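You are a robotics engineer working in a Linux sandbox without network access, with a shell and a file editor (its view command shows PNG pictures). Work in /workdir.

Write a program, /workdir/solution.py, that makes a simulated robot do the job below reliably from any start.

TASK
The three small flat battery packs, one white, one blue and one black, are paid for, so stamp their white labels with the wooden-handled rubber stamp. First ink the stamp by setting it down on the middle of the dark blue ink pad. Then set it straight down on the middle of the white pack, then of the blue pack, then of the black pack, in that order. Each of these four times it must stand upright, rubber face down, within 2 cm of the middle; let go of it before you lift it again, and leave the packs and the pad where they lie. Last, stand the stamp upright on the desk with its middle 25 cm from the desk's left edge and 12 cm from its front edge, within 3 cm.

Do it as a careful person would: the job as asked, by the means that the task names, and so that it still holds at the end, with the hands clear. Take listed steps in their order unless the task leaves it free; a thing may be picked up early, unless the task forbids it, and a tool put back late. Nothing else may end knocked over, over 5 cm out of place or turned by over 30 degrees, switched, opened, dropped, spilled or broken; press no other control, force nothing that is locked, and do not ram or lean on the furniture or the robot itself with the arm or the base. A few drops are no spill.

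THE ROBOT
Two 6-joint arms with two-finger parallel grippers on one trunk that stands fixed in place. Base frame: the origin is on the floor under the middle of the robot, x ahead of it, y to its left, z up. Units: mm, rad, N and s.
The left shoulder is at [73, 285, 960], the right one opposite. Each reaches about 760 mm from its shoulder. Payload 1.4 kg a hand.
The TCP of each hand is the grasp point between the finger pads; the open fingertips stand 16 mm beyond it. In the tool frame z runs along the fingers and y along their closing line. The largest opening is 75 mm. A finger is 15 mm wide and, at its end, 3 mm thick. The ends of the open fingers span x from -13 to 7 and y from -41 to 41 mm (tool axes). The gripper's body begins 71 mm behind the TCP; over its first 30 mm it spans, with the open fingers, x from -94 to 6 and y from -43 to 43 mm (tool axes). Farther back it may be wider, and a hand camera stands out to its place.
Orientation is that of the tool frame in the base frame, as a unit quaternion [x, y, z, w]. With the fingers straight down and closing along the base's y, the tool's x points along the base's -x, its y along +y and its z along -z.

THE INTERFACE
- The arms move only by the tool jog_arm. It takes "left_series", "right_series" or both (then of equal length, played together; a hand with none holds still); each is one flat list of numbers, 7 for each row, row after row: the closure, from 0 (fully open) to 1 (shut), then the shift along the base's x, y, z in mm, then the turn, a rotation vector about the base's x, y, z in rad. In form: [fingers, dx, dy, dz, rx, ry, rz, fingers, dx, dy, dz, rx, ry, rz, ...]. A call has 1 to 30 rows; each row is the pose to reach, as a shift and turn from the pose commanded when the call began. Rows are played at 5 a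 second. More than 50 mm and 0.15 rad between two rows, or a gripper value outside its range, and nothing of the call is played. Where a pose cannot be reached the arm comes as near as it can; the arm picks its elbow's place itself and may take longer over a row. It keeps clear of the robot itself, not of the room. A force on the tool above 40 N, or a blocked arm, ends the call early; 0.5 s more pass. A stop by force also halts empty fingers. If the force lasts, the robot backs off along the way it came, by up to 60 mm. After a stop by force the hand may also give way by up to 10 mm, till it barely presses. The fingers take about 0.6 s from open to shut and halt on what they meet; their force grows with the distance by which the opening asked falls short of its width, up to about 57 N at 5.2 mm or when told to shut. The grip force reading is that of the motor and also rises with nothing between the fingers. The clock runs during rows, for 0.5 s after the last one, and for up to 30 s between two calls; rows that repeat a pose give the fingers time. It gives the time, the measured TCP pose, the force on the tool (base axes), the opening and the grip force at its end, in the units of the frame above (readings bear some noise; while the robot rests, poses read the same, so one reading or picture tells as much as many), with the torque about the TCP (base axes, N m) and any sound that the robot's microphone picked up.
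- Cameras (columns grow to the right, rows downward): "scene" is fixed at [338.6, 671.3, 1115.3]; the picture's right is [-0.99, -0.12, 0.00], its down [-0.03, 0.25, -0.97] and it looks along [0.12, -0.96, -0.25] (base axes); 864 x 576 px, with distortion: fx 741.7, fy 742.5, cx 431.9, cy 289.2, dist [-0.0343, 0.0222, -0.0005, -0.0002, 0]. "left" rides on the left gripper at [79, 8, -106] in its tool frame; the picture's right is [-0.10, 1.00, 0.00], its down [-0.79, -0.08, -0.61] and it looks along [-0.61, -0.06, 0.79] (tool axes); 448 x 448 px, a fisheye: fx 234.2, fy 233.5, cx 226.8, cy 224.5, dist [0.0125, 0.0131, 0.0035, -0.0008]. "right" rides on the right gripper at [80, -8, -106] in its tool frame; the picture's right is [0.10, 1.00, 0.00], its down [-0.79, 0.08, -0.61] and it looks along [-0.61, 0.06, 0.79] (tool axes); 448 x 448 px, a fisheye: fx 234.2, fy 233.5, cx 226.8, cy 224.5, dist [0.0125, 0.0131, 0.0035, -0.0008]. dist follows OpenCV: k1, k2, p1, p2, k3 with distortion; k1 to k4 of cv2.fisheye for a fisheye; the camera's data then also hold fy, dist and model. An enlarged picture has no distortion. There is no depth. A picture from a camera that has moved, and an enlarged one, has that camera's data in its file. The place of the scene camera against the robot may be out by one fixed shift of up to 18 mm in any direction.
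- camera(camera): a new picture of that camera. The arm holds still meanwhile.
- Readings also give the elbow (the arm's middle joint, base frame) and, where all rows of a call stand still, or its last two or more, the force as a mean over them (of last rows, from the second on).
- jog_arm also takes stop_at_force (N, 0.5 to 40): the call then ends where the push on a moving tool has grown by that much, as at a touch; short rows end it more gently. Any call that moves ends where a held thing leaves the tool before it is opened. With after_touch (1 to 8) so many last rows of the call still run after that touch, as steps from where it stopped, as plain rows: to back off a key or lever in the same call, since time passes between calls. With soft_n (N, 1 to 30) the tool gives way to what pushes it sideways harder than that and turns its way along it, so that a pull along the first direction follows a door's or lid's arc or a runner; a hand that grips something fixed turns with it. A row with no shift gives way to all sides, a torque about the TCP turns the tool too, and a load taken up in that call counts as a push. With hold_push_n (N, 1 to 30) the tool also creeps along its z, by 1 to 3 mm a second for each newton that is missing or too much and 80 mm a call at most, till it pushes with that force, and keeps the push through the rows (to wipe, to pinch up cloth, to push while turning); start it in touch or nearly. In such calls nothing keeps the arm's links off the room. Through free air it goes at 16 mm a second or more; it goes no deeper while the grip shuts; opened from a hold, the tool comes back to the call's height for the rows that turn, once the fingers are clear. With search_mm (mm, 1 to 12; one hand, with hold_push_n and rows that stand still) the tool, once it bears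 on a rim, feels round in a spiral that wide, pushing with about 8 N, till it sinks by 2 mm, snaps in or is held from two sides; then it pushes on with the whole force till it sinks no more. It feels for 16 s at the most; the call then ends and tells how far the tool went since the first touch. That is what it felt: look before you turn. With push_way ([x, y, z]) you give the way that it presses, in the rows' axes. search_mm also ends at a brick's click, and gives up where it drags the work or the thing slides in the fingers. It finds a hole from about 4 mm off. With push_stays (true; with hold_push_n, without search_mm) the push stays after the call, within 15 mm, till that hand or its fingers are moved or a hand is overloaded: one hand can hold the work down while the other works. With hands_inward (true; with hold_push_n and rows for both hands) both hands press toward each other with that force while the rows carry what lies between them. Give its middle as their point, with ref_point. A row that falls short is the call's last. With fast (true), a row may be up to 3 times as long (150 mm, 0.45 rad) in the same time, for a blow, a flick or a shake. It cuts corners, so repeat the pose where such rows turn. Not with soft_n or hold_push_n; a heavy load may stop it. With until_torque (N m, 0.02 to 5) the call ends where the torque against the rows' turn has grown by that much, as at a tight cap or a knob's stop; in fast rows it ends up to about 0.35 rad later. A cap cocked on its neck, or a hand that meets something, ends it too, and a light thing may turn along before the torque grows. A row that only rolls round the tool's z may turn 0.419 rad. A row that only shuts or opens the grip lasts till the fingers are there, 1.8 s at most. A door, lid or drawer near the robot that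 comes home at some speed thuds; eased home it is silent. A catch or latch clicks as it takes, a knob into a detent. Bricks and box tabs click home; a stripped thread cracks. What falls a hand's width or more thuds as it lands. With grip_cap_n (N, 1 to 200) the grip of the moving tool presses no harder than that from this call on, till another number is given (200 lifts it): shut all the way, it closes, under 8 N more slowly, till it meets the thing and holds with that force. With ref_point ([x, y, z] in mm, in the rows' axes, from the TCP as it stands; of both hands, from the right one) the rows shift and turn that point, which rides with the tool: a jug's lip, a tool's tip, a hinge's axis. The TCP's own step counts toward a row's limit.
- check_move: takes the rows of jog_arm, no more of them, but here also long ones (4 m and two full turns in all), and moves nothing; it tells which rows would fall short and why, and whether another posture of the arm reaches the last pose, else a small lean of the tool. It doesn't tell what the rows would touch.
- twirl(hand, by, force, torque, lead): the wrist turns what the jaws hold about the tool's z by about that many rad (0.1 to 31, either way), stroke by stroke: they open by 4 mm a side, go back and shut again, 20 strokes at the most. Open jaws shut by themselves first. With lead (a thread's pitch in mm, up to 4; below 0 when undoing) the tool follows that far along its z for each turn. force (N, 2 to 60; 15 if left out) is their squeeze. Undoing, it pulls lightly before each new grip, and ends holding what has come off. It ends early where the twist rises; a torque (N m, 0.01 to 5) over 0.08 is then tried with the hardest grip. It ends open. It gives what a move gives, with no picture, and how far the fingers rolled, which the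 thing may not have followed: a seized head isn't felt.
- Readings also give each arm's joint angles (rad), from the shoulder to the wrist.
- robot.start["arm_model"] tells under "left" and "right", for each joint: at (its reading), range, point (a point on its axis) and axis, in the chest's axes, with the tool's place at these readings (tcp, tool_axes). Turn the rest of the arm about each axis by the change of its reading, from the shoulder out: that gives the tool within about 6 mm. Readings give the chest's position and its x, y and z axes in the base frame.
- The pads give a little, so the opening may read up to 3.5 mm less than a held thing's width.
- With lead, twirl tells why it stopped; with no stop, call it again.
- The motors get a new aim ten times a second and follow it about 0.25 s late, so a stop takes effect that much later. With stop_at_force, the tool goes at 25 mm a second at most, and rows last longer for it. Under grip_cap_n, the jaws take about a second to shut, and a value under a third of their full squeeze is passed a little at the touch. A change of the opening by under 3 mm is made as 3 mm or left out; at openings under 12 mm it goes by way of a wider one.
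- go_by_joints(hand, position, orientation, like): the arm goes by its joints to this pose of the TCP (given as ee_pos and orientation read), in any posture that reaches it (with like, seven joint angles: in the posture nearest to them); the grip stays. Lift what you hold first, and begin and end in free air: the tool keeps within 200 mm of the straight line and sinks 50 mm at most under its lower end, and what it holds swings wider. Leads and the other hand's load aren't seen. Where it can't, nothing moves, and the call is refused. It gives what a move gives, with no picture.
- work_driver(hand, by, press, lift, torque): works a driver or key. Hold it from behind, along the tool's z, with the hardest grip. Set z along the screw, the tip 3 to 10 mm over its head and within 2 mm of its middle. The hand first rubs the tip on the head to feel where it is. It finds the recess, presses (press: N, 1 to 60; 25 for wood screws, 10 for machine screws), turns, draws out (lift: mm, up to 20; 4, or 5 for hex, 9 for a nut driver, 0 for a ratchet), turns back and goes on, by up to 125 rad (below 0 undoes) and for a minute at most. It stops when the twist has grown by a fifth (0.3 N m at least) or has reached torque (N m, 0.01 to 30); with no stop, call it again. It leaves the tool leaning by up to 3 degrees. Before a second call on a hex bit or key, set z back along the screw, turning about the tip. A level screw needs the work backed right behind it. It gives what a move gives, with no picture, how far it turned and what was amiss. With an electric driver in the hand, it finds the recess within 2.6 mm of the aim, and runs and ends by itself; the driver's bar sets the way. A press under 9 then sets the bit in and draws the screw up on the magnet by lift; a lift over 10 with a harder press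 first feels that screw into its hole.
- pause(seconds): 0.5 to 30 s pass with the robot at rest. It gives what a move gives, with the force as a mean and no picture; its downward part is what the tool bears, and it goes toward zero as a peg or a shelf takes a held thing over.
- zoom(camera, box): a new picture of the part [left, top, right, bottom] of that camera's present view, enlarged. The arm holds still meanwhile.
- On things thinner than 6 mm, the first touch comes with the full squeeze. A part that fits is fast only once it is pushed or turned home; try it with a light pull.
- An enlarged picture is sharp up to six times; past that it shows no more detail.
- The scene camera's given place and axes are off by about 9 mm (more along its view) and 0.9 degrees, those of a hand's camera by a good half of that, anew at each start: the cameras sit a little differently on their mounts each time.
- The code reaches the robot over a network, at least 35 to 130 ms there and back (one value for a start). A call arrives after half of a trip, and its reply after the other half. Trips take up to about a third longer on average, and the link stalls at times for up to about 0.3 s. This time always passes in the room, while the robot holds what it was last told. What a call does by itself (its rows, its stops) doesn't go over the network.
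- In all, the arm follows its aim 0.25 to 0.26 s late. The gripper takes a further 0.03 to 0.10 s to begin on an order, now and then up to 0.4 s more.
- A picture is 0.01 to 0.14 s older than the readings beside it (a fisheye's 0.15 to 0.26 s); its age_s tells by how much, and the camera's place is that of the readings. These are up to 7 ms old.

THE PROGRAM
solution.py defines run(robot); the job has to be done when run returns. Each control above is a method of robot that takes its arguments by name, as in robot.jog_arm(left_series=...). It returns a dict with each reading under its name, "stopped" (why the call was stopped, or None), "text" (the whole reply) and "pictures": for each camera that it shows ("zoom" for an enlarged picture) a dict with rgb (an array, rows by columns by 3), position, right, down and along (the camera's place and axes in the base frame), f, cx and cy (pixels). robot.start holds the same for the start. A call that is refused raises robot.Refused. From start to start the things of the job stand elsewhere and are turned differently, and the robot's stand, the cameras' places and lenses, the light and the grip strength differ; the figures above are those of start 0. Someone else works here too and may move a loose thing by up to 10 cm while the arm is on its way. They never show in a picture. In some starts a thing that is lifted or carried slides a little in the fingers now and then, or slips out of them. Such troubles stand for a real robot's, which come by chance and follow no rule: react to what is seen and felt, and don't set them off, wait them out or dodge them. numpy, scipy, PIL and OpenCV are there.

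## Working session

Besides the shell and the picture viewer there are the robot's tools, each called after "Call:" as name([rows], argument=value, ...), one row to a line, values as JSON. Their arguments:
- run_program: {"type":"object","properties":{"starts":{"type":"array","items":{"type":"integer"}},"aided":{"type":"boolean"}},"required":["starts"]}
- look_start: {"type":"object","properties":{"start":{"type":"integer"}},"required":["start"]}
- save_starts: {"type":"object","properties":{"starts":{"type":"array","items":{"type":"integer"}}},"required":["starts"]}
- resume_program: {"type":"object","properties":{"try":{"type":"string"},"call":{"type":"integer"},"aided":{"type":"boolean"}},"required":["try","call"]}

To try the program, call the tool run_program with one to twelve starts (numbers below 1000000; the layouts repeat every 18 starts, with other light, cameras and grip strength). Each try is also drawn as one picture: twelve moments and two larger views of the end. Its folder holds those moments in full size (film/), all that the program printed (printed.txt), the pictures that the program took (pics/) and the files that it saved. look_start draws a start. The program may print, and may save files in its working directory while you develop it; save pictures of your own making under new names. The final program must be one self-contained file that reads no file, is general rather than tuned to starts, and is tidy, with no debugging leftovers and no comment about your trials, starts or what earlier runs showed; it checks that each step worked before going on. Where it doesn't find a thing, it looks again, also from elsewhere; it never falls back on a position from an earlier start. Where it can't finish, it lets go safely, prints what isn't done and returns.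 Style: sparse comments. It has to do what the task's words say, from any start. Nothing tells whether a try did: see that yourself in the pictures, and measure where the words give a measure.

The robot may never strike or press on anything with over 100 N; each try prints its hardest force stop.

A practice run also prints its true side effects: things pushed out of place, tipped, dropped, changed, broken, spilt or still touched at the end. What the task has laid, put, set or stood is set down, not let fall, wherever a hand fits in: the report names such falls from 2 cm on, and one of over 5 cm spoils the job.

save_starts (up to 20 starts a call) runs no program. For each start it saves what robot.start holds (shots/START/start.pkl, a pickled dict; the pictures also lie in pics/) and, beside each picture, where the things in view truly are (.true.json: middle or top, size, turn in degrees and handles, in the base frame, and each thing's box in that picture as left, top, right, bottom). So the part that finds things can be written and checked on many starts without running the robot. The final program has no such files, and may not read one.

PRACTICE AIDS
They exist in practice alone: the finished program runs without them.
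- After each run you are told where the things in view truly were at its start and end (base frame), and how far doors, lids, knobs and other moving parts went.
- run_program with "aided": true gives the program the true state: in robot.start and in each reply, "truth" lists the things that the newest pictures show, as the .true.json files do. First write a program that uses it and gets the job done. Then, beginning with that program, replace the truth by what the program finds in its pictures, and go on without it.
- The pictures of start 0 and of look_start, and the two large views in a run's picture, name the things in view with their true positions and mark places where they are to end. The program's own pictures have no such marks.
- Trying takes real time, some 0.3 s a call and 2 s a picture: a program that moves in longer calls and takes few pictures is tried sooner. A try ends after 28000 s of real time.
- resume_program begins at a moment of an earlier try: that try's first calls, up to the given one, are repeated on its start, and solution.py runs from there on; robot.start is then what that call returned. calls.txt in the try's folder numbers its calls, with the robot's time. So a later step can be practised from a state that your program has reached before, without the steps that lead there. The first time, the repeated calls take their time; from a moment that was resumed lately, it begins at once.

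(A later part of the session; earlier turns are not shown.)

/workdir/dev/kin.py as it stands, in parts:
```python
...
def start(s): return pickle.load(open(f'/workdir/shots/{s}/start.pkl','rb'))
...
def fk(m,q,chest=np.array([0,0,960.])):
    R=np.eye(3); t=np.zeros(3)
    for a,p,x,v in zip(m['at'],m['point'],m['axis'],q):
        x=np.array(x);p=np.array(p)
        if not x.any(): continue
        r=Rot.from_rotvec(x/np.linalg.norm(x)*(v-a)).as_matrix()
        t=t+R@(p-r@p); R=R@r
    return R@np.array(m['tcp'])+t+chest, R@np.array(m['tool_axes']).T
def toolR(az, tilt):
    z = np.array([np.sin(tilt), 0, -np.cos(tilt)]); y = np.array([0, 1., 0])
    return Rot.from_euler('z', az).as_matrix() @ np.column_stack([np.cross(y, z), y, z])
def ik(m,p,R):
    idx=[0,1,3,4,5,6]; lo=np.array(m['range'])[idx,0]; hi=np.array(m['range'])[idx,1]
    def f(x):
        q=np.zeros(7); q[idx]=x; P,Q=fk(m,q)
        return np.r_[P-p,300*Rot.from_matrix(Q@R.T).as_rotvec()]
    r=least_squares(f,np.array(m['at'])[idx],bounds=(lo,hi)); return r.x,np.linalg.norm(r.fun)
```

```bash
cd /workdir/dev; cat > t3.py <<'EOF'
from kin import *
import sys
np.set_printoptions(suppress=True,linewidth=200,precision=1)
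log=pickle.load(open(sys.argv[1]+'/log.pkl','rb')); s=log[0]['reply']; h=sys.argv[2]
m=s['arm_model'][h]
p=np.array(s[h+'_ee_pos']); R=Rot.from_quat(s[h+'_orientation']).as_matrix(); idx=[0,1,3,4,5,6]
qp=np.array(s[h+'_joint angles'])[idx]; last=None
for i,e in enumerate(log):
    r=e['reply']
    if e['tag']=='jog' and e['hand']==h:
        row=e['rows'][-1]; p=p+row[1:4]; R=Rot.from_rotvec(row[4:7]).as_matrix()@R
        qc,err=ik(m,p,R); q=np.array(r[h+'_joint angles']); P,Q=fk(m,q); q=q[idx]
        print(i,len(e['rows']),'q',np.round(q,2).tolist()[:4],'dq',np.round((q-qp)*1000),'cmd-read',np.round((qc-q)*1000),'ikerr %.0f'%err,'fk-read',P-r[h+'_ee_pos'], r['text'].split('\n')[-1][:60] if not r['text'].split('\n')[-1].startswith('chest') else ''); qp=q; last=r
    elif 'pictures' in r and h in r['pictures'] and last:
        c=r['pictures'][h]; Q=Rot.from_quat(last[h+'_orientation']).as_matrix()
        print('     cam in tool',Q.T@(c['position']-last[h+'_ee_pos']),[k for k in r if k!='pictures'][:6])
EOF
python3 t3.py ../runs/003_start15 right | cut -c1-230 | head -150
```

```text
10 5 q [0.35, 0.86, 0.71, 1.46] dq [ -78.  406. -742.  225.    7. -417.] cmd-read [ -3.  13. -16.  21.  -0.  -5.] ikerr 0 fk-read [-0.1  0.4  0.3] 
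     cam in tool [  78.8   -7.6 -104.4] ['stopped', 'text', 'taken', 'truth']
13 12 q [0.58, 0.72, 1.6, -0.15] dq [  237.  -132.   895. -1615.     0.    -5.] cmd-read [  3.  12.   7. -13.   1.  -3.] ikerr 0 fk-read [ 0.3  0.1 -0.3] 
     cam in tool [  80.4   -7.7 -106.3] ['stopped', 'text', 'taken', 'truth']
15 4 q [0.58, 0.94, 1.4, -0.18] dq [   2.  216. -197.  -24.    0.    0.] cmd-read [ 4. 11. -8. -4.  0. -4.] ikerr 0 fk-read [-0.1 -0.2 -0.3] 
16 1 q [0.59, 0.94, 1.4, -0.18] dq [  1.  -2. -10.   2.   0.   2.] cmd-read [ 5. 10. -5. -2. -1. -7.] ikerr 0 fk-read [ 0.1 -0.5 -0. ] 
     cam in tool [  80.2   -7.9 -106.4] ['stopped', 'text', 'taken', 'truth']
19 1 q [0.59, 0.94, 1.39, -0.18] dq [ 4.  2. -2.  1.  2. -4.] cmd-read [ 1.  8. -3. -3. -3. -3.] ikerr 0 fk-read [-0.4  0.2 -0.5] 
20 5 q [0.59, 0.89, 1.36, -0.06] dq [  0. -51. -32. 116.   0.  -1.] cmd-read [  1. -24.  -7.  -0.  -3.  -2.] ikerr 0 fk-read [-0.  -0.2 -0.2] 
     cam in tool [  80.6   -7.5 -106.2] ['stopped', 'text', 'taken', 'truth']
22 5 q [0.48, 1.08, 0.89, 0.15] dq [-107.  194. -473.  211.   -4.   -2.] cmd-read [ -3.  14. -13.   4.   1.   3.] ikerr 0 fk-read [ 0.3 -0.   0.4] 
     cam in tool [  80.2   -7.9 -106.3] ['stopped', 'text', 'taken', 'truth']
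25 5 q [0.48, 1.13, 0.89, 0.15] dq [ 0. 52. -1. -5.  0.  7.] cmd-read [  1.  12.  -4. -13.   2.   2.] ikerr 0 fk-read [ 0.2 -0.4  0.3] 
     cam in tool [  80.7   -7.8 -106. ] ['stopped', 'text', 'taken', 'truth']
27 2 q [0.48, 1.16, 0.89, 0.13] dq [  2.  23.   0. -18.   0.  -2.] cmd-read [  3.   7.   5. -33.   5.   3.] ikerr 0 fk-read [ 0.4 -0.4 -0.4] 
     cam in tool [  81.4   -7.9 -105.7] ['stopped', 'text', 'taken', 'truth']
29 2 q [0.49, 1.18, 0.86, 0.12] dq [  4.  21. -25.  -7.   2.   2.] cmd-read [  2.   8.   7. -25.   6.   3.] ikerr 0 fk-read [-0.2  0.7  0.5] 
30 2 q [0.49, 1.18, 0.86, 0.12] dq [ 0.  4. -2. -7.  0.  0.] cmd-read [  2.  10.  13. -28.   6.   3.] ikerr 0 fk-read [-0.1  0.2  0. ] 
31 2 q [0.49, 1.18, 0.86, 0.1] dq [  0.   1.   2. -12.   0.   0.] cmd-read [  2.  16.  14. -26.   6.   3.] ikerr 0 fk-read [0.2 0.5 1.1] 
32 1 q [0.49, 1.18, 0.86, 0.1] dq [0. 0. 0. 2. 0. 0.] cmd-read [ 2.  1.  6. -6.  6.  3.] ikerr 0 fk-read [-0.1  0.5 -0. ] 
33 1 q [0.49, 1.18, 0.87, 0.1] dq [ 0.  0.  4. -7.  0.  0.] cmd-read [2. 1. 2. 1. 6. 3.] ikerr 0 fk-read [-0.3  0.3  0.2] 
34 4 q [0.49, 0.95, 1.17, 0.05] dq [   0. -230.  307.  -44.    0.   -2.] cmd-read [  3. -14.   2.  -3.   7.   4.] ikerr 0 fk-read [0.2 0.5 0.2] 
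     cam in tool [  80.4   -7.7 -106.1] ['stopped', 'text', 'taken', 'truth']
36 1 q [0.48, 0.93, 1.22, -0.0] dq [ -7. -21.  43. -57.   2.   2.] cmd-read [ -4. -15.   7. -13.   5.   0.] ikerr 0 fk-read [ 0.2 -0.   0.7] 
     cam in tool [  80.6   -7.8 -106.2] ['stopped', 'text', 'taken', 'truth']
38 4 q [0.47, 1.14, 0.91, 0.06] dq [  -9.  208. -303.   61.    0.    0.] cmd-read [-3. 11.  2. -6.  5. -1.] ikerr 0 fk-read [-0.1 -0.   0.1] 
39 2 q [0.47, 1.17, 0.91, 0.06] dq [-2. 28. -7.  7.  1. -2.] cmd-read [  0.  15. -11.   7.   2.   0.] ikerr 0 fk-read [ 0.  -0.3  0.3] 
40 1 q [0.47, 1.17, 0.89, 0.07] dq [  2.   5. -12.   8.  -1.   0.] cmd-read [ 0. 12. -9.  9. -3. -1.] ikerr 0 fk-read [-0.1 -0.3 -0.4] 
     cam in tool [  79.7   -7.6 -106.6] ['stopped', 'text', 'taken', 'truth']
43 1 q [0.48, 1.18, 0.89, 0.07] dq [ 2.  2. -4.  0.  0.  0.] cmd-read [-2. 10. -5.  9. -3. -1.] ikerr 0 fk-read [-0.2  0.6 -0.3] 
44 4 q [0.48, 1.16, 0.86, 0.17] dq [  0. -11. -31. 100.   0.   0.] cmd-read [ -2. -24. -17.  -1.  -3.  -1.] ikerr 0 fk-read [-0.5  0.3 -0.6] 
     cam in tool [  80.4   -7.6 -106.3] ['stopped', 'text', 'taken', 'truth']
46 6 q [0.5, 0.63, 1.76, -0.26] dq [  28. -536.  897. -430.    0.    0.] cmd-read [  2. -17.   5. -14.  -4.  -1.] ikerr 0 fk-read [-0.2  0.4  0.2] 
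     cam in tool [  80.3   -7.8 -106.3] ['stopped', 'text', 'taken', 'truth']
49 4 q [0.52, 0.65, 1.79, -0.32] dq [ 17.  18.  35. -68.  -6.   0.] cmd-read [  4.  10.   4. -11.  -2.   0.] ikerr 0 fk-read [ 0.1 -0.1  0.2] 
     cam in tool [  80.3   -7.8 -106.2] ['stopped', 'text', 'taken', 'truth']
51 4 q [0.52, 0.7, 1.8, -0.35] dq [  4.  50.   8. -24.   0.   2.] cmd-read [  2.   9.   1. -12.   2.  -1.] ikerr 0 fk-read [-0.3  0.7  0.1] 
     cam in tool [  79.9   -7.7 -106.6] ['stopped', 'text', 'taken', 'truth']
53 3 q [0.52, 0.71, 1.8, -0.38] dq [ -2.  18.   0. -26.   0.   0.] cmd-read [ 2. 15. -4. -6. -0. -3.] ikerr 0 fk-read [ 0.2  0.1 -0.1] 
54 2 q [0.52, 0.72, 1.8, -0.39] dq [  0.   5.   0. -16.   0.   0.] cmd-read [ 2. 20. -2. -1. -0. -3.] ikerr 0 fk-read [ 0.3 -0.1 -0.1] 
55 2 q [0.52, 0.72, 1.8, -0.41] dq [  0.   5.   0. -17.   0.   0.] cmd-read [ 2. 26. -1.  4. -0. -3.] ikerr 0 fk-read [0.1 0.1 0. ] 
56 1 q [0.52, 0.72, 1.8, -0.4] dq [ 2. -1. -1.  3.  0.  0.] cmd-read [-0.  4. -4. 27. -0. -3.] ikerr 0 fk-read [-0.4  0.6 -0.3] 
57 1 q [0.52, 0.72, 1.8, -0.39] dq [ 0.  0. -2. 19.  0.  0.] cmd-read [-0.  4. -2.  8. -0. -3.] ikerr 0 fk-read [-0.3  0.7  0. ] 
58 4 q [0.52, 0.54, 1.94, -0.32] dq [   0. -185.  147.   63.    2.   -2.] cmd-read [  1. -16.  11.  -0.   3.  -1.] ikerr 0 fk-read [-0.4  0.1 -0.9] 
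     cam in tool [  80.4   -8.  -106.3] ['stopped', 'text', 'taken', 'truth']
60 3 q [0.52, 0.57, 1.67, 0.11] dq [  -9.   31. -276.  429.    4.    0.] cmd-read [ -5.  14. -14.   9.   0.  -2.] ikerr 0 fk-read [ 0.1 -0.1  0.4] 
     cam in tool [  80.3   -8.1 -106.7] ['stopped', 'text', 'taken', 'truth']
62 4 q [0.51, 0.78, 1.51, 0.08] dq [  -9.  209. -159.  -29.   -4.    0.] cmd-read [ -3.  17. -21.   7.   2.  -2.] ikerr 0 fk-read [-0.1 -0.3  0. ] 
     cam in tool [  80.5   -8.  -105.9] ['stopped', 'text', 'taken', 'truth']
65 1 q [0.51, 0.78, 1.5, 0.09] dq [  0.   6. -12.   9.   0.  -3.] cmd-read [-3. 11. -9. -2.  2.  1.] ikerr 0 fk-read [-0.5 -0.5 -0.6] 
66 4 q [0.51, 0.76, 1.45, 0.19] dq [  0. -27. -46. 101.   0.   0.] cmd-read [ -3. -18. -11.   0.   2.   1.] ikerr 0 fk-read [ 0.1 -0.2  0.7] 
     cam in tool [  80.3   -7.9 -106.3] ['stopped', 'text', 'taken', 'truth']
68 7 q [0.29, 0.65, 1.6, 0.11] dq [-220. -111.  152.  -81.    7.    1.] cmd-read [ -3. -21.   7. -13.  -1.   5.] ikerr 0 fk-read [0.5 0.  0.5] 
     cam in tool [  80.4   -8.  -106.1] ['stopped', 'text', 'taken', 'truth']
71 3 q [0.29, 0.65, 1.65, 0.04] dq [  0.   2.  51. -62.  -3.   2.] cmd-read [  1.  -9.   7. -16.  -2.   5.] ikerr 0 fk-read [-0.3 -0.1 -0.8] 
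     cam in tool [  81.4   -7.5 -105.9] ['stopped', 'text', 'taken', 'truth']
73 2 q [0.29, 0.65, 1.67, 0.02] dq [  4.   5.  14. -28.   0.   2.] cmd-read [  1.  13.   2. -10.  -3.   4.] ikerr 0 fk-read [-0.2  0.1 -0.1] 
     cam in tool [  80.3   -7.9 -106. ] ['stopped', 'text', 'taken', 'truth']
75 6 q [0.29, 0.69, 1.7, -0.06] dq [  3.  33.  29. -74.   0.   3.] cmd-read [ 5. 15.  8. -7.  1.  5.] ikerr 0 fk-read [ 0.2 -0.   0.2] 
76 2 q [0.29, 0.69, 1.7, -0.07] dq [  0.   2.   2. -12.   1.   0.] cmd-read [ 5. 22. 10. -7.  0.  5.] ikerr 0 fk-read [ 0.4 -0.3  0.3] 
77 2 q [0.29, 0.69, 1.7, -0.09] dq [  0.   3.   2. -17.   0.   0.] cmd-read [ 5. 28. 11. -2.  0.  5.] ikerr 0 fk-read [ 0.4 -0.3  0.4] 
78 1 q [0.29, 0.69, 1.7, -0.09] dq [ 0. -2.  0.  1.  0.  0.] cmd-read [ 5. 10.  4. 24.  0.  5.] ikerr 0 fk-read [ 0.2 -0.4  0.6] 
79 1 q [0.3, 0.69, 1.7, -0.07] dq [ 2.  0.  0. 20.  0.  0.] cmd-read [ 3. 10.  4.  4.  0.  5.] ikerr 0 fk-read [ 0.2 -0.1  0.8] 
80 4 q [0.3, 0.53, 1.78, 0.06] dq [   0. -160.   75.  131.   -5.    0.] cmd-read [  2. -14.   7.  11.  -0.   0.] ikerr 0 fk-read [0.1 0.6 0.4] 
     cam in tool [  80.4   -7.9 -106.1] ['stopped', 'text', 'taken', 'truth']
82 1 q [0.29, 0.53, 1.75, 0.09] dq [ -5.   0. -24.  26.   2.  -5.] cmd-read [ -5.  -3. -10.   2.  -1.  -2.] ikerr 0 fk-read [0.  0.4 0.2] 
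     cam in tool [  80.5   -8.2 -106. ] ['stopped', 'text', 'taken', 'truth']
84 4 q [0.28, 0.71, 1.61, 0.04] dq [  -7.  180. -142.  -56.   -2.   -3.] cmd-read [ -4.   9.  -5. -14.   1.   1.] ikerr 0 fk-read [-0.3  0.5 -0.6] 
85 1 q [0.28, 0.72, 1.61, 0.02] dq [  0.  12.  -2. -12.   2.   3.] cmd-read [ -2.  12.  -1. -13.   3.   2.] ikerr 0 fk-read [0.2 0.4 0.5] 
     cam in tool [  80.7   -8.  -106.2] ['stopped', 'text', 'taken', 'truth']
88 1 q [0.28, 0.72, 1.61, 0.02] dq [-2.  0.  0.  0. -2.  0.] cmd-read [ -0.  12.  -1. -13.   5.   2.] ikerr 0 fk-read [ 0.3 -0.3  0.2] 
89 4 q [0.28, 0.69, 1.57, 0.12] dq [  0. -32. -41. 101.   0.   0.] cmd-read [ -0. -18.  -7.  -5.   5.   2.] ikerr 0 fk-read [-0.1 -0.4  0.1] 
     cam in tool [  80.3   -7.9 -106.1] ['stopped', 'text', 'taken', 'truth']
91 6 q [0.17, 0.36, 2.04, -0.04] dq [-110. -329.  469. -169.    7.   -2.] cmd-read [ -7. -19.   9. -15.   0.   5.] ikerr 0 fk-read [-0.   0.2 -0.2] 
     cam in tool [  80.3   -8.3 -106.2] ['stopped', 'text', 'taken', 'truth']
94 3 q [0.17, 0.38, 2.07, -0.11] dq [ -5.  15.  33. -67.  -2.   4.] cmd-read [ -6.   7.   9. -13.  -3.   2.] ikerr 0 fk-read [0.1 0.7 0.5] 
     cam in tool [  80.1   -7.9 -106.4] ['stopped', 'text', 'taken', 'truth']
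96 3 q [0.16, 0.42, 2.08, -0.14] dq [ -4.  44.  16. -33.  -3.   0.] cmd-read [ -2.   7.   4. -11.  -4.   0.] ikerr 0 fk-read [ 0.2 -0.2  0.2] 
     cam in tool [  80.1   -8.1 -106.6] ['stopped', 'text', 'taken', 'truth']
98 3 q [0.16, 0.44, 2.09, -0.18] dq [  2.  23.   2. -33.   0.   0.] cmd-read [ 1. 11.  6. -9. -1.  4.] ikerr 0 fk-read [-0.2 -0.1  0. ] 
99 2 q [0.17, 0.45, 2.09, -0.2] dq [  2.   7.   1. -21.   2.   0.] cmd-read [-1. 15.  9. -3. -3.  4.] ikerr 0 fk-read [-0.1 -0.7 -0.3] 
100 2 q [0.17, 0.45, 2.09, -0.22] dq [  0.   5.   0. -17.   0.   0.] cmd-read [-1. 21. 13. -0. -3.  4.] ikerr 0 fk-read [0.1 0.1 0.2] 
101 1 q [0.17, 0.45, 2.09, -0.22] dq [ 0. -2.  0.  1.  0.  0.] cmd-read [-1. -1.  4. 32. -3.  4.] ikerr 0 fk-read [ 0.1  0.3 -0.1] 
102 1 q [0.17, 0.45, 2.09, -0.19] dq [ 0.  0.  0. 27. -2.  0.] cmd-read [-1. -1.  4.  5. -1.  4.] ikerr 0 fk-read [0.1 0.3 0.1] 
103 4 q [0.17, 0.25, 2.16, -0.04] dq [   0. -204.   70.  144.    0.    0.] cmd-read [ -1. -11.   4.   9.  -2.   1.] ikerr 0 fk-read [0.3 0.2 0.5] 
     cam in tool [  80.4   -7.7 -106.3] ['stopped', 'text', 'taken', 'truth']
105 4 q [0.16, 0.22, 2.44, -0.57] dq [  -4.  -23.  283. -523.   -4.    0.] cmd-read [ -0.   4.  13. -18.   3.   0.] ikerr 0 fk-read [0.4 0.2 0.4] 
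     cam in tool [  80.6   -8.  -106.4] ['stopped', 'text', 'taken', 'truth']
107 4 q [0.16, 0.46, 2.32, -0.68] dq [   0.  236. -120. -108.    2.    0.] cmd-read [  1.  10.  -4. -19.   4.  -2.] ikerr 0 fk-read [-0.2 -0.5 -0.5] 
108 1 q [0.16, 0.47, 2.31, -0.69] dq [  0.   5. -11. -13.   2.   1.] cmd-read [-0. 10. -7. -8.  3. -3.] ikerr 0 fk-read [ 0.2 -0.2 -0.1] 
     cam in tool [  80.4   -8.  -106.4] ['stopped', 'text', 'taken', 'truth']
111 1 q [0.16, 0.47, 2.31, -0.69] dq [ 0.  0.  0. -3.  0. -1.] cmd-read [-0. 10. -7. -5.  3. -2.] ikerr 0 fk-read [ 0.3 -0.2  0.3] 
112 4 q [0.16, 0.38, 2.29, -0.56] dq [  0. -91. -23. 136.   0.   0.] cmd-read [ -0. -13.  -9.  -2.   3.  -2.] ikerr 0 fk-read [ 0.5 -0.1  0.4] 
     cam in tool [  80.6   -8.  -106.3] ['stopped', 'text', 'taken', 'truth']
114 22 q [0.77, 1.3, 0.53, 0.23] dq [  608.   920. -1757.   787.     3.    -4.] cmd-read [  0.  21. -19.  10.  -4.  -4.] ikerr 0 fk-read [ 0.2 -0.1 -0.2] 
     cam in tool [  80.7   -7.5 -106.6] ['stopped', 'text', 'taken', 'truth']
117 3 q [0.78, 1.44, 0.3, 0.38] dq [   7.  140. -227.  150.   -3.    0.] cmd-read [ 16.  26. -62.  -1.  -5.  -2.] ikerr 13 fk-read [-0.2  0.4  0.6] 
     cam in tool [  80.6   -7.6 -106.3] ['stopped', 'text', 'taken', 'truth']
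119 4 q [0.78, 1.49, 0.25, 0.42] dq [  1.  52. -54.  33.   0.   0.] cmd-read [  31.    3.   -8. -108.   -6.    0.] ikerr 26 fk-read [-0.1  0.2  0.1] 
     cam in tool [  76.5   -7.8 -106.4] ['stopped', 'text', 'taken', 'truth']
121 8 q [0.78, 1.5, 0.23, 0.4] dq [  4.  14. -21. -19.   0.   0.] cmd-read [  46.   36.   13. -152.   10.    9.] ikerr 38 fk-read [-0.4  0.4 -0.3] 
122 2 q [0.78, 1.42, 0.37, 0.29] dq [   0.  -86.  141. -108.    0.    0.] cmd-read [  46.  130. -128.  -50.   10.    9.] ikerr 38 fk-read [-0.1  0.3  0.2] 
123 2 q [0.78, 1.36, 0.37, 0.23] dq [  0. -50.   6. -61.   0.   0.] cmd-read [  46.  187. -134.    4.   10.    9.] ikerr 38 fk-read [-0.1  0.1  0.1] 
124 1 q [0.78, 1.41, 0.34, 0.31] dq [  0.  42. -32.  87.   0.   0.] cmd-read [  46.  129. -102.  -68.   10.    9.] ikerr 38 fk-read [-0.4  0.7  0.5] 
125 1 q [0.78, 1.44, 0.36, 0.36] dq [ 2. 33. 18. 49.  2.  2.] cmd-read [  44.   96. -120. -117.    8.    7.] ikerr 38 fk-read [-0.4  0.2 -0.2] 
126 4 q [0.78, 1.02, 1.04, -0.02] dq [   0. -415.  685. -384.    0.    0.] cmd-read [  48.  340. -612.  233.   12.    7.] ikerr 0 fk-read [ 0.1  0.2 -0.3] 
     cam in tool [  82.1   -7.8 -105.6] ['stopped', 'text', 'taken', 'truth']
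128 3 q [0.78, 0.62, 1.58, -0.18] dq [   1. -402.  535. -164.    1.    0.] cmd-read [  53.  192. -232.   32.   14.   11.] ikerr 0 fk-read [0.2 0.  0.5] 
129 17 q [-0.13, -0.1, 1.85, 1.27] dq [-919. -726.  272. 1459.   -7.  -16.] cmd-read [ 188.   33.   76. -105.  -11.  185.] ikerr 0 fk-read [0.1 0.4 0.2] 
```

```bash
cd /workdir/dev; cat > sheet.py <<'EOF'
import pickle,sys,cv2,numpy as np
def sheet(ims,out,cols=4,scale=1):
    ims=[cv2.resize(i,(int(448*scale),int(448*scale)),interpolation=cv2.INTER_AREA) if i.shape[:2]!=(int(448*scale),)*2 else i for i in ims]
    while len(ims)%cols: ims.append(ims[0]*0)
    cv2.imwrite(out,np.vstack([np.hstack(ims[i:i+cols]) for i in range(0,len(ims),cols)]))
if __name__=='__main__':
    log=pickle.load(open(sys.argv[1]+'/log.pkl','rb')); ims=[]
    for i,e in enumerate(log):
        if str(i) in sys.argv[2:] or e['tag'] in sys.argv[2:]:
            im=list(e['reply']['pictures'].values())[0]['rgb'][...,::-1].copy(); im=cv2.rotate(im,cv2.ROTATE_180)
            cv2.putText(im,f"{i} {e['tag']}",(5,20),0,0.6,(0,255,255),1); ims.append(im)
    sheet(ims,'/tmp/s.png')
EOF
python3 sheet.py ../runs/003_start15 corner_high corner_low survey 113 115 118 120 47 48 69 70; python3 - <<'EOF'
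import pickle,numpy as np
log=pickle.load(open('/workdir/runs/003_start15/log.pkl','rb'))
for i in range(108,129):
    e=log[i]; t=[t for t in e['reply'].get('truth',[]) if t['name']=='rubber stamp']
    print(i,e['tag'],e['state']['right_ee_pos'],e['state']['right_width'],t and (t[0]['handles'],t[0]['tilt']), e['state']['clock'])
EOF
```

```text
108 jog [523.4, -223.9, 831.9] 74.9 ([[523.0, -224.0, 831.0]], 0) 89.0
109 grasp [523.4, -223.9, 831.9] 74.9 ([[523.0, -224.0, 831.0]], 0) 89.0
110 grasp_zoom [523.4, -223.9, 831.9] 74.9 ([[523.0, -224.0, 831.0]], 0) 89.0
111 jog [523.7, -223.9, 832.1] 28.8 ([[524.0, -225.0, 831.0]], 0) 90.4
112 jog [520.8, -224.4, 855.4] 28.8 ([[520.0, -226.0, 853.0]], 2) 91.7
113 lifted [520.8, -224.4, 855.4] 28.8 ([[520.0, -226.0, 853.0]], 2) 91.7
114 jog [575.9, 199.7, 877.8] 28.8 ([[574.0, 180.0, 849.0]], 2) 96.8
115 hover [575.9, 199.7, 877.8] 28.8 ([[573.0, 179.0, 846.0]], 3) 96.8
116 hover_zoom [575.9, 199.7, 877.8] 28.8 ([[573.0, 179.0, 844.0]], 3) 96.8
117 jog [570.3, 201.0, 851.0] 28.8 ([[565.0, 177.0, 830.0]], 5) 97.9
118 low [570.3, 201.0, 851.0] 28.8 ([[566.0, 178.0, 835.0]], 4) 97.9
119 jog [567.1, 199.2, 832.8] 28.8 ([[568.0, 181.0, 840.0]], 3) 98.8
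120 low [567.1, 199.2, 832.8] 28.8 ([[569.0, 182.0, 841.0]], 2) 98.8
121 jog [568.6, 204.1, 835.9] 28.8 ([[573.0, 190.0, 851.0]], 1) 100.1
122 jog [573.0, 208.9, 854.0] 28.8 ([[569.0, 185.0, 822.0]], 3) 101.1
123 jog [581.6, 217.7, 898.9] 28.8 ([[569.0, 186.0, 822.0]], 2) 102.1
124 jog [573.6, 208.9, 865.8] 28.8 ([[563.0, 180.0, 823.0]], 4) 102.9
125 jog [562.6, 200.0, 826.8] 74.9 ([[560.0, 176.0, 821.0]], 0) 104.1
126 jog [543.5, 181.5, 883.1] 74.9 ([[560.0, 176.0, 821.0]], 0) 105.6
127 after [543.5, 181.5, 883.1] 74.9 ([[560.0, 176.0, 821.0]], 0) 105.6
128 jog [488.0, 127.1, 934.0] 74.9 ([[560.0, 176.0, 821.0]], 0) 106.9
```

View /tmp/s.png

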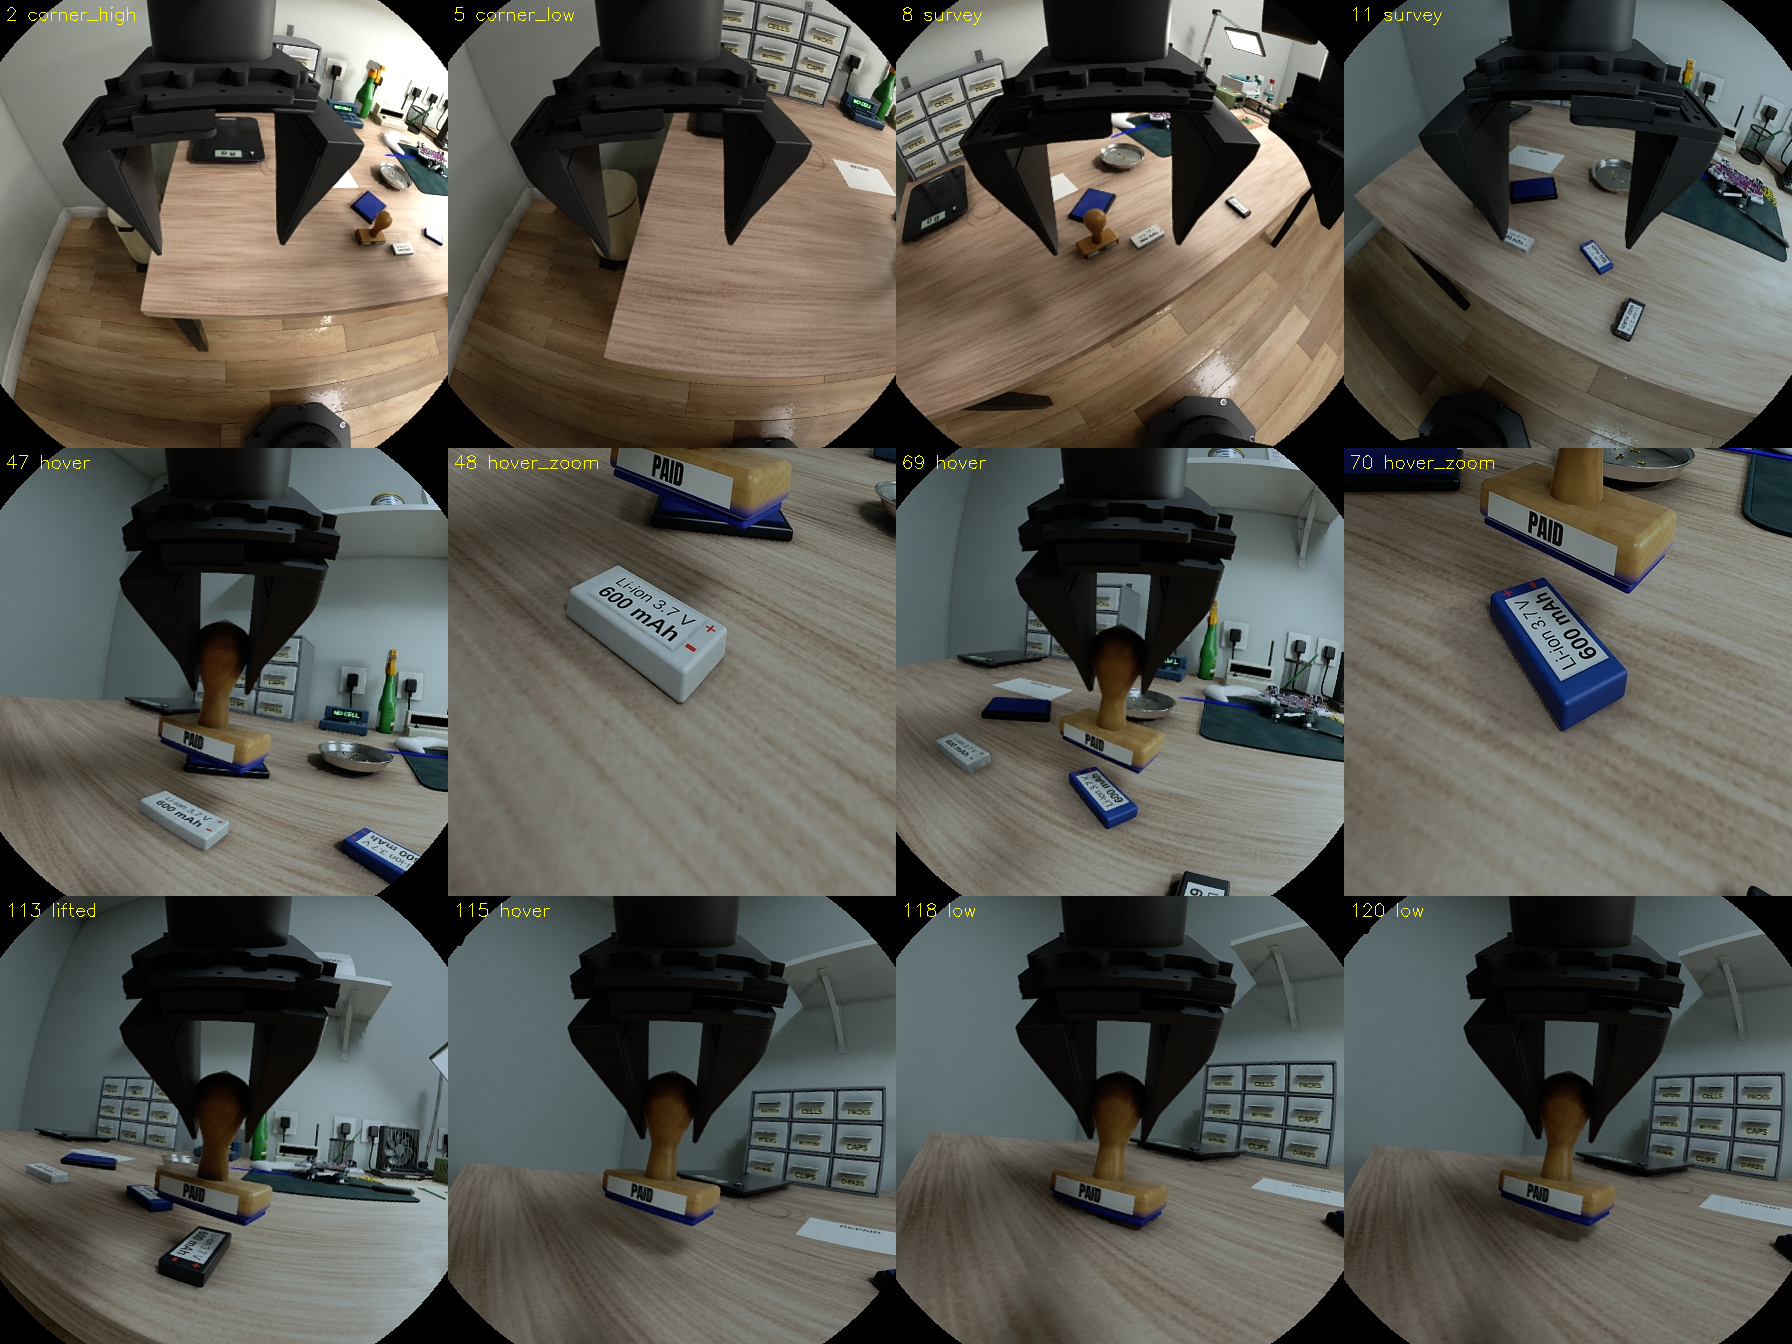

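```bash
cd /workdir/dev; cat > part_arm.py <<'EOF'
class Arm:
    """One arm: kinematics, and straight moves that allow for the friction in its joints."""

    def __init__(self, robot, side):
        self.robot, self.side, self.closure = robot, side, 0.0
        model = robot.start["arm_model"][side]
        self.live = [i for i, axis in enumerate(model["axis"]) if any(axis)]
        self.zero, self.limits, points, axes = (
            np.array(model[key])[self.live] for key in ("at", "range", "point", "axis"))
        chest = np.array(robot.start["chest position"])
        self.points, self.axes = points + chest, unit(axes)
        self.tcp = np.array(model["tcp"]) + chest
        self.tool = Rotation.from_matrix(np.array(model["tool_axes"]).T).as_matrix()
        self.base = self.points[0, :2]
        # How far the command leads each joint that turns forward or backward.
        self.lead = np.array([[3, 11, 7, 7, 2, 2], [-3, -16, -10, -12, -2, -2]]) * 1e-3
        self.read(robot.start)
        self.command = self.p, self.R

    def read(self, reply):
        self.q = np.array(reply[self.side + "_joint angles"])[self.live]
        self.p = np.array(reply[self.side + "_ee_pos"], float)
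        self.R = Rotation.from_quat(reply[self.side + "_orientation"]).as_matrix()
        self.width = reply[self.side + "_width"]

    def forward(self, q):
        R, shift, points, axes = np.eye(3), np.zeros(3), [], []
        for point, axis, angle in zip(self.points, self.axes, q - self.zero):
            points.append(R @ point + shift)
            axes.append(R @ axis)
            step = turn(axis * angle)
            shift, R = shift + R @ (point - step @ point), R @ step
        p = R @ self.tcp + shift
        return p, R @ self.tool, np.hstack([np.cross(axes, p - points), 200 * np.array(axes)]).T

    def solve(self, p, R, q):
        for _ in range(40):
            at, axes, J = self.forward(q)
            miss = np.r_[p - at, 200 * turn_between(axes, R)]
            if norm(miss) < 0.02:
                break
            step = np.linalg.solve(J.T @ J + 25 * np.eye(6), J.T @ miss)
            q = np.clip(q + step / max(1, 3 * np.abs(step).max()), *self.limits.T)
        return q, norm(miss)

    def facing(self, p, lean, roll=0.0):
        """Tool axes at p, with the fingers leaning away from the arm's foot."""
        dx, dy = p[:2] - self.base
        return Rotation.from_euler("ZYZ", [np.arctan2(dy, dx), np.pi - lean, roll]).as_matrix()

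    def play(self, poses, **options):
        p0, R0 = self.command
        rows = [[self.closure, *(p - p0), *turn_between(R0, R)] for p, R in poses]
        for first in range(0, len(rows), 30):
            p0, R0 = self.command
            part = poses[first:first + 30]
            rows = np.array([[self.closure, *(p - p0), *turn_between(R0, R)] for p, R in part])
            reply = self.robot.jog_arm(**{self.side + "_series": rows.ravel().tolist()}, **options)
            self.read(reply)
            self.command = part[-1]
            if reply["stopped"] or norm(self.p - self.command[0]) > 45:
                self.command = self.p, self.R
                return False
        return True

    def move(self, *legs, step=35.0):
        """Straight legs through the given (position, axes) pairs."""
        q, (p0, R0, _) = self.q, self.forward(self.q)
        lead = self.solve(*self.command, q)[0] - q
        lead = np.clip(lead, *self.lead[::-1])
        poses, anchor, run = [], q, np.zeros(6)
        for p1, R1 in legs:
            spin = turn_between(R0, R1)
            count = int(1.3 * max(norm(p1 - p0) / step, norm(spin) / 0.09)) + 1
            for u in np.arange(1, count + 1) / count:
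                u = u - 0.3 * np.sin(2 * np.pi * u) / (2 * np.pi)
                q, miss = self.solve(p0 + u * (p1 - p0), turn(u * spin) @ R0, q)
                if miss > 2:
                    raise Trouble(f"the {self.side} hand cannot reach {np.round(p1)}")
                moved = np.where(np.abs(q - anchor) > 0.002, q - anchor, 0)
                run = np.where(moved * run < 0, 0, run) + moved
                anchor = np.where(moved != 0, q, anchor)
                lead = np.select([moved > 0, moved < 0], self.lead, lead)
                poses.append(self.forward(q + lead)[:2])
            p0, R0 = p1, R1
        if not self.play(poses + poses[-1:]):
            raise Trouble(f"the {self.side} hand was stopped on its way")
        seen = np.clip(q + lead - self.q, -0.035, 0.035)
        for row, sliding in enumerate((run > 0.015, run < -0.015)):
            self.lead[row] += 0.4 * sliding * (seen - self.lead[row])
        self.lead[0] = np.maximum(self.lead[0], self.lead[1])

    def settle(self, p, R, within=2.0, step=15.0):
        for _ in range(4):
            self.move((p, R), step=step)
            if norm(self.p - p) < within:
                break

    def push(self, shift):
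        p, R = self.command
        return self.play([(p + shift / 2, R), (p + shift, R), (p + shift, R)])

    def relax(self):
        self.play([self.forward(self.q + self.lead.mean(0))[:2]])

    def fingers(self, closure):
        self.closure = closure
        self.play([self.command])
EOF
cat > head0.py <<'EOF'
import numpy as np, pickle, cv2
from numpy.linalg import norm
from scipy.spatial.transform import Rotation
UP = np.array([0, 0, 1.])
class Trouble(Exception): pass
def unit(v): return v / np.maximum(norm(v, axis=-1, keepdims=True), 1e-9)
def turn(v): return cv2.Rodrigues(np.asarray(v, float))[0]
def turn_between(a, b): return Rotation.from_matrix(b @ a.T).as_rotvec()

EOF
cat > tail0.py <<'EOF'

def proj(c, P):
    X = (np.atleast_2d(P)-c['position'])@np.column_stack([c['right'], c['down'], c['along']])
    r = np.hypot(X[:, 0], X[:, 1]); k = c['dist']; th = np.arctan2(r, X[:, 2])
    s = th*(1+k[0]*th**2+k[1]*th**4+k[2]*th**6+k[3]*th**8)/r
    return np.c_[c['cx']+c['f']*X[:, 0]*s, c['cy']+c['fy']*X[:, 1]*s]

class Rec:
    def __init__(s, robot):
        s.robot = robot; s.start = robot.start; s.Refused = robot.Refused; s.log = []; s.T = {}; s.tag = 'start'; s.state = {}; s.hand = None
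        s.note('start', {}, robot.start)
    def note(s, name, kw, r):
        for t in r.get('truth', []): s.T[t['name']] = t
        if 'left_ee_pos' in r: s.state = {k: v for k, v in r.items() if k not in ('pictures', 'truth', 'text', 'arm_model')}
        s.log.append(dict(tag=(s.tag+('_zoom' if name == 'zoom' else '')) if r.get('pictures') else name, kw=kw, reply=r, state=s.state, T=dict(s.T), hand=kw.get('camera')))
        return r
    def __getattr__(s, name):
        return lambda **kw: s.note(name, kw, getattr(s.robot, name)(**kw))

def run(robot):
    rb = Rec(robot); A = {h: Arm(rb, h) for h in ('left', 'right')}; L, Rr = A['left'], A['right']
    st = lambda: rb.T['rubber stamp']
    def look(a, tag, zoom=None, half=85):
        rb.tag = tag; r = rb.camera(camera=a.side)
        if zoom is not None:
            u = proj(r['pictures'][a.side], zoom)[0]
            rb.zoom(camera=a.side, box=[int(v) for v in np.clip([u[0]-half, u[1]-half, u[0]+half, u[1]+half], 0, 447)])
    def go(a, p, lean, roll=0., step=35.):
        p = np.array(p, float); a.move((p, a.facing(p, lean, roll)), step=step); print('  go', np.round(p), 'err', np.round(a.p-p, 1))
    def park(a):
        if a.p[2] < 900:
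            p = np.r_[a.p[:2]+(a.base-a.p[:2])*0.15, 920]; go(a, p, 0.7)
        go(a, [300, a.base[1]*1.1, 990], 0.2)
    def carry(target, held):
        a0 = np.array(st()['centre'][:2]); b = target()[:2]
        far = {h: max(norm(a0-A[h].base), norm(b-A[h].base)) for h in A}
        a = A[min(far, key=lambda h: far[h]-(1000 if A[h] is held and far[h] < 620 else 0))]
        lean = np.radians(np.interp(far[a.side], [610, 690], [45, 60]))
        if held is not a: park(held)
        print('CARRY', a.side, round(np.degrees(lean)), a0, b)
        knob = np.array(st()['handles'][0]); R = a.facing(knob, lean)
        if held is not a: go(a, knob-R[:, 2]*70+UP*50, lean)
        go(a, knob-R[:, 2]*45+UP*10, lean)
        look(a, 'pregrasp')
        knob = np.array(st()['handles'][0])
        a.settle(knob, R, 2.5); print('  at', np.round(a.p-knob, 1))
        look(a, 'grasp', knob-UP*25)
        a.fingers(1.)
        z0 = st()['foot_top_z'][0]; dz = a.p[2]-z0
        go(a, a.p+UP*(795-z0), lean, step=12)
        print('  lifted tcp-handle', np.round(a.p-st()['handles'][0], 1), a.width)
        t = target()
        go(a, [*t[:2], 797+dz], lean, step=22)
        look(a, 'hover', t+UP*25)
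        print('  hover', st()['centre'], st()['foot_top_z'], st()['tilt'], 'tcp-handle', np.round(a.p-st()['handles'][0], 1), a.width, a.lead*1000)
        if a.width < 20: print('DROPPED', st()); a.fingers(0.); look(a, 'dropped'); raise Trouble()
        t = target(); aim = a.p+np.r_[t[:2]-st()['centre'][:2], t[2]-st()['foot_top_z'][0]]; R = a.facing(aim, lean)
        a.settle(aim+UP*7, R, 2., 8.); print('  low', np.round(a.p-aim, 1), np.array(st()['centre'][:2])-t[:2], st()['foot_top_z'][0]-t[2])
        look(a, 'low')
        a.move((aim, R), step=4.); print('  touch', np.round(a.p-aim, 1), np.array(st()['centre'][:2])-t[:2], st()['foot_top_z'][0]-t[2])
        inward = np.r_[unit(a.base-a.p[:2]), 0]
        for k in range(3):
            z = a.p[2]; a.push(3*(0.5*inward-UP))
            print('  push', np.round(a.p-aim, 1), np.array(st()['centre'][:2])-t[:2], st()['foot_top_z'][0]-t[2], st()['tilt'], rb.state[a.side+'_wrist_force'])
            if z-a.p[2] < 1: break
        a.relax(); a.fingers(0.)
        print('  open', np.round(a.p-aim, 1))
        go(a, a.p-a.R[:, 2]*45+UP*10, lean, step=15)
        look(a, 'after', t+UP*25, 75)
        print('  AFTER', np.array(st()['centre'][:2])-target()[:2], st()['tilt'], st()['foot_top_z'], 'target moved', target()-t)
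        return a
    try:
        d = rb.T['repair desk']['centre']; front, left = d[0]-390, d[1]+800
        side = Rotation.from_euler('ZYZ', [np.pi/2, np.pi, 0]).as_matrix()
        go(L, [380, 300, 960], 0.)
        L.move((np.array([470, 330, 950.]), side)); look(L, 'corner_high')
        L.move((np.array([front+25, left+15, 815.]), side)); look(L, 'corner_low')
        L.move((L.p+UP*100, side))
        go(L, [400, 130, 1000], 0.35); look(L, 'survey')
        park(L)
        go(Rr, [430, -165, 1000], 0.35); look(Rr, 'survey')
        a = Rr
        for n in ('open ink pad', 'white cell pack', 'blue cell pack', 'black cell pack'):
            a = carry(lambda: np.r_[rb.T[n]['centre'][:2], rb.T[n]['foot_top_z'][1]], a)
            if n[0] == 'w': rb.tag = 'scene'; rb.camera(camera='scene')
        a = carry(lambda: np.array([front+120, left-250, 760.]), a)
        park(a)
    finally:
        pickle.dump(rb.log, open('log.pkl', 'wb'))
EOF
cat head0.py part_arm.py tail0.py > ../solution.py
python3 - <<'EOF'
import sys; sys.path.insert(0,'/workdir')
from solution import *
import kin, types
a=Arm(types.SimpleNamespace(start=kin.start(0)),'left')
print(a.forward(a.q)[:2],a.p,a.R)
print(a.facing(np.array([400,100.,0]),0.7)-kin.toolR(np.arctan2(-200,340),0.7))
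side = Rotation.from_euler('ZYZ', [np.pi/2, np.pi, 0]).as_matrix(); print(side.round(2))
for p in ([470,330,950.],[475,465,815],[375,365,815]): print(a.solve(np.array(p),side,a.q))
EOF
```

```text
(array([273.57542747,   2.26466454, 936.3554329 ]), array([[-0.99997012,  0.00399256,  0.00661928],
       [ 0.00397337,  0.99998787, -0.00291048],
       [-0.00663082, -0.00288409, -0.99997386]])) [273.7   2.8 936.4] [[-0.999974    0.00400594  0.00599592]
 [ 0.00399394  0.99999    -0.00201197]
 [-0.00600392 -0.00198797 -0.99998   ]]
[[-4.98281893e-05 -1.10768442e-04  4.19697049e-05]
 [-8.47203775e-05  6.51483275e-05  7.13589896e-05]
 [-3.33066907e-16 -2.77555756e-17  1.11022302e-16]]
[[-0. -1.  0.]
 [-1.  0.  0.]
 [-0.  0. -1.]]
(array([-0.17853089,  0.57980736,  1.19396615,  1.36775747,  1.57088295,
        1.3922589 ]), np.float64(0.0005680538940583615))
(array([-0.46644605,  0.87928279,  1.22589922,  1.03634771,  1.57088671,
        1.10434354]), np.float64(0.00023519739661496155))
(array([-0.33305805,  0.42005895,  2.00750778,  0.71396465,  1.57088518,
        1.23773153]), np.float64(0.00012704825730916456))
```

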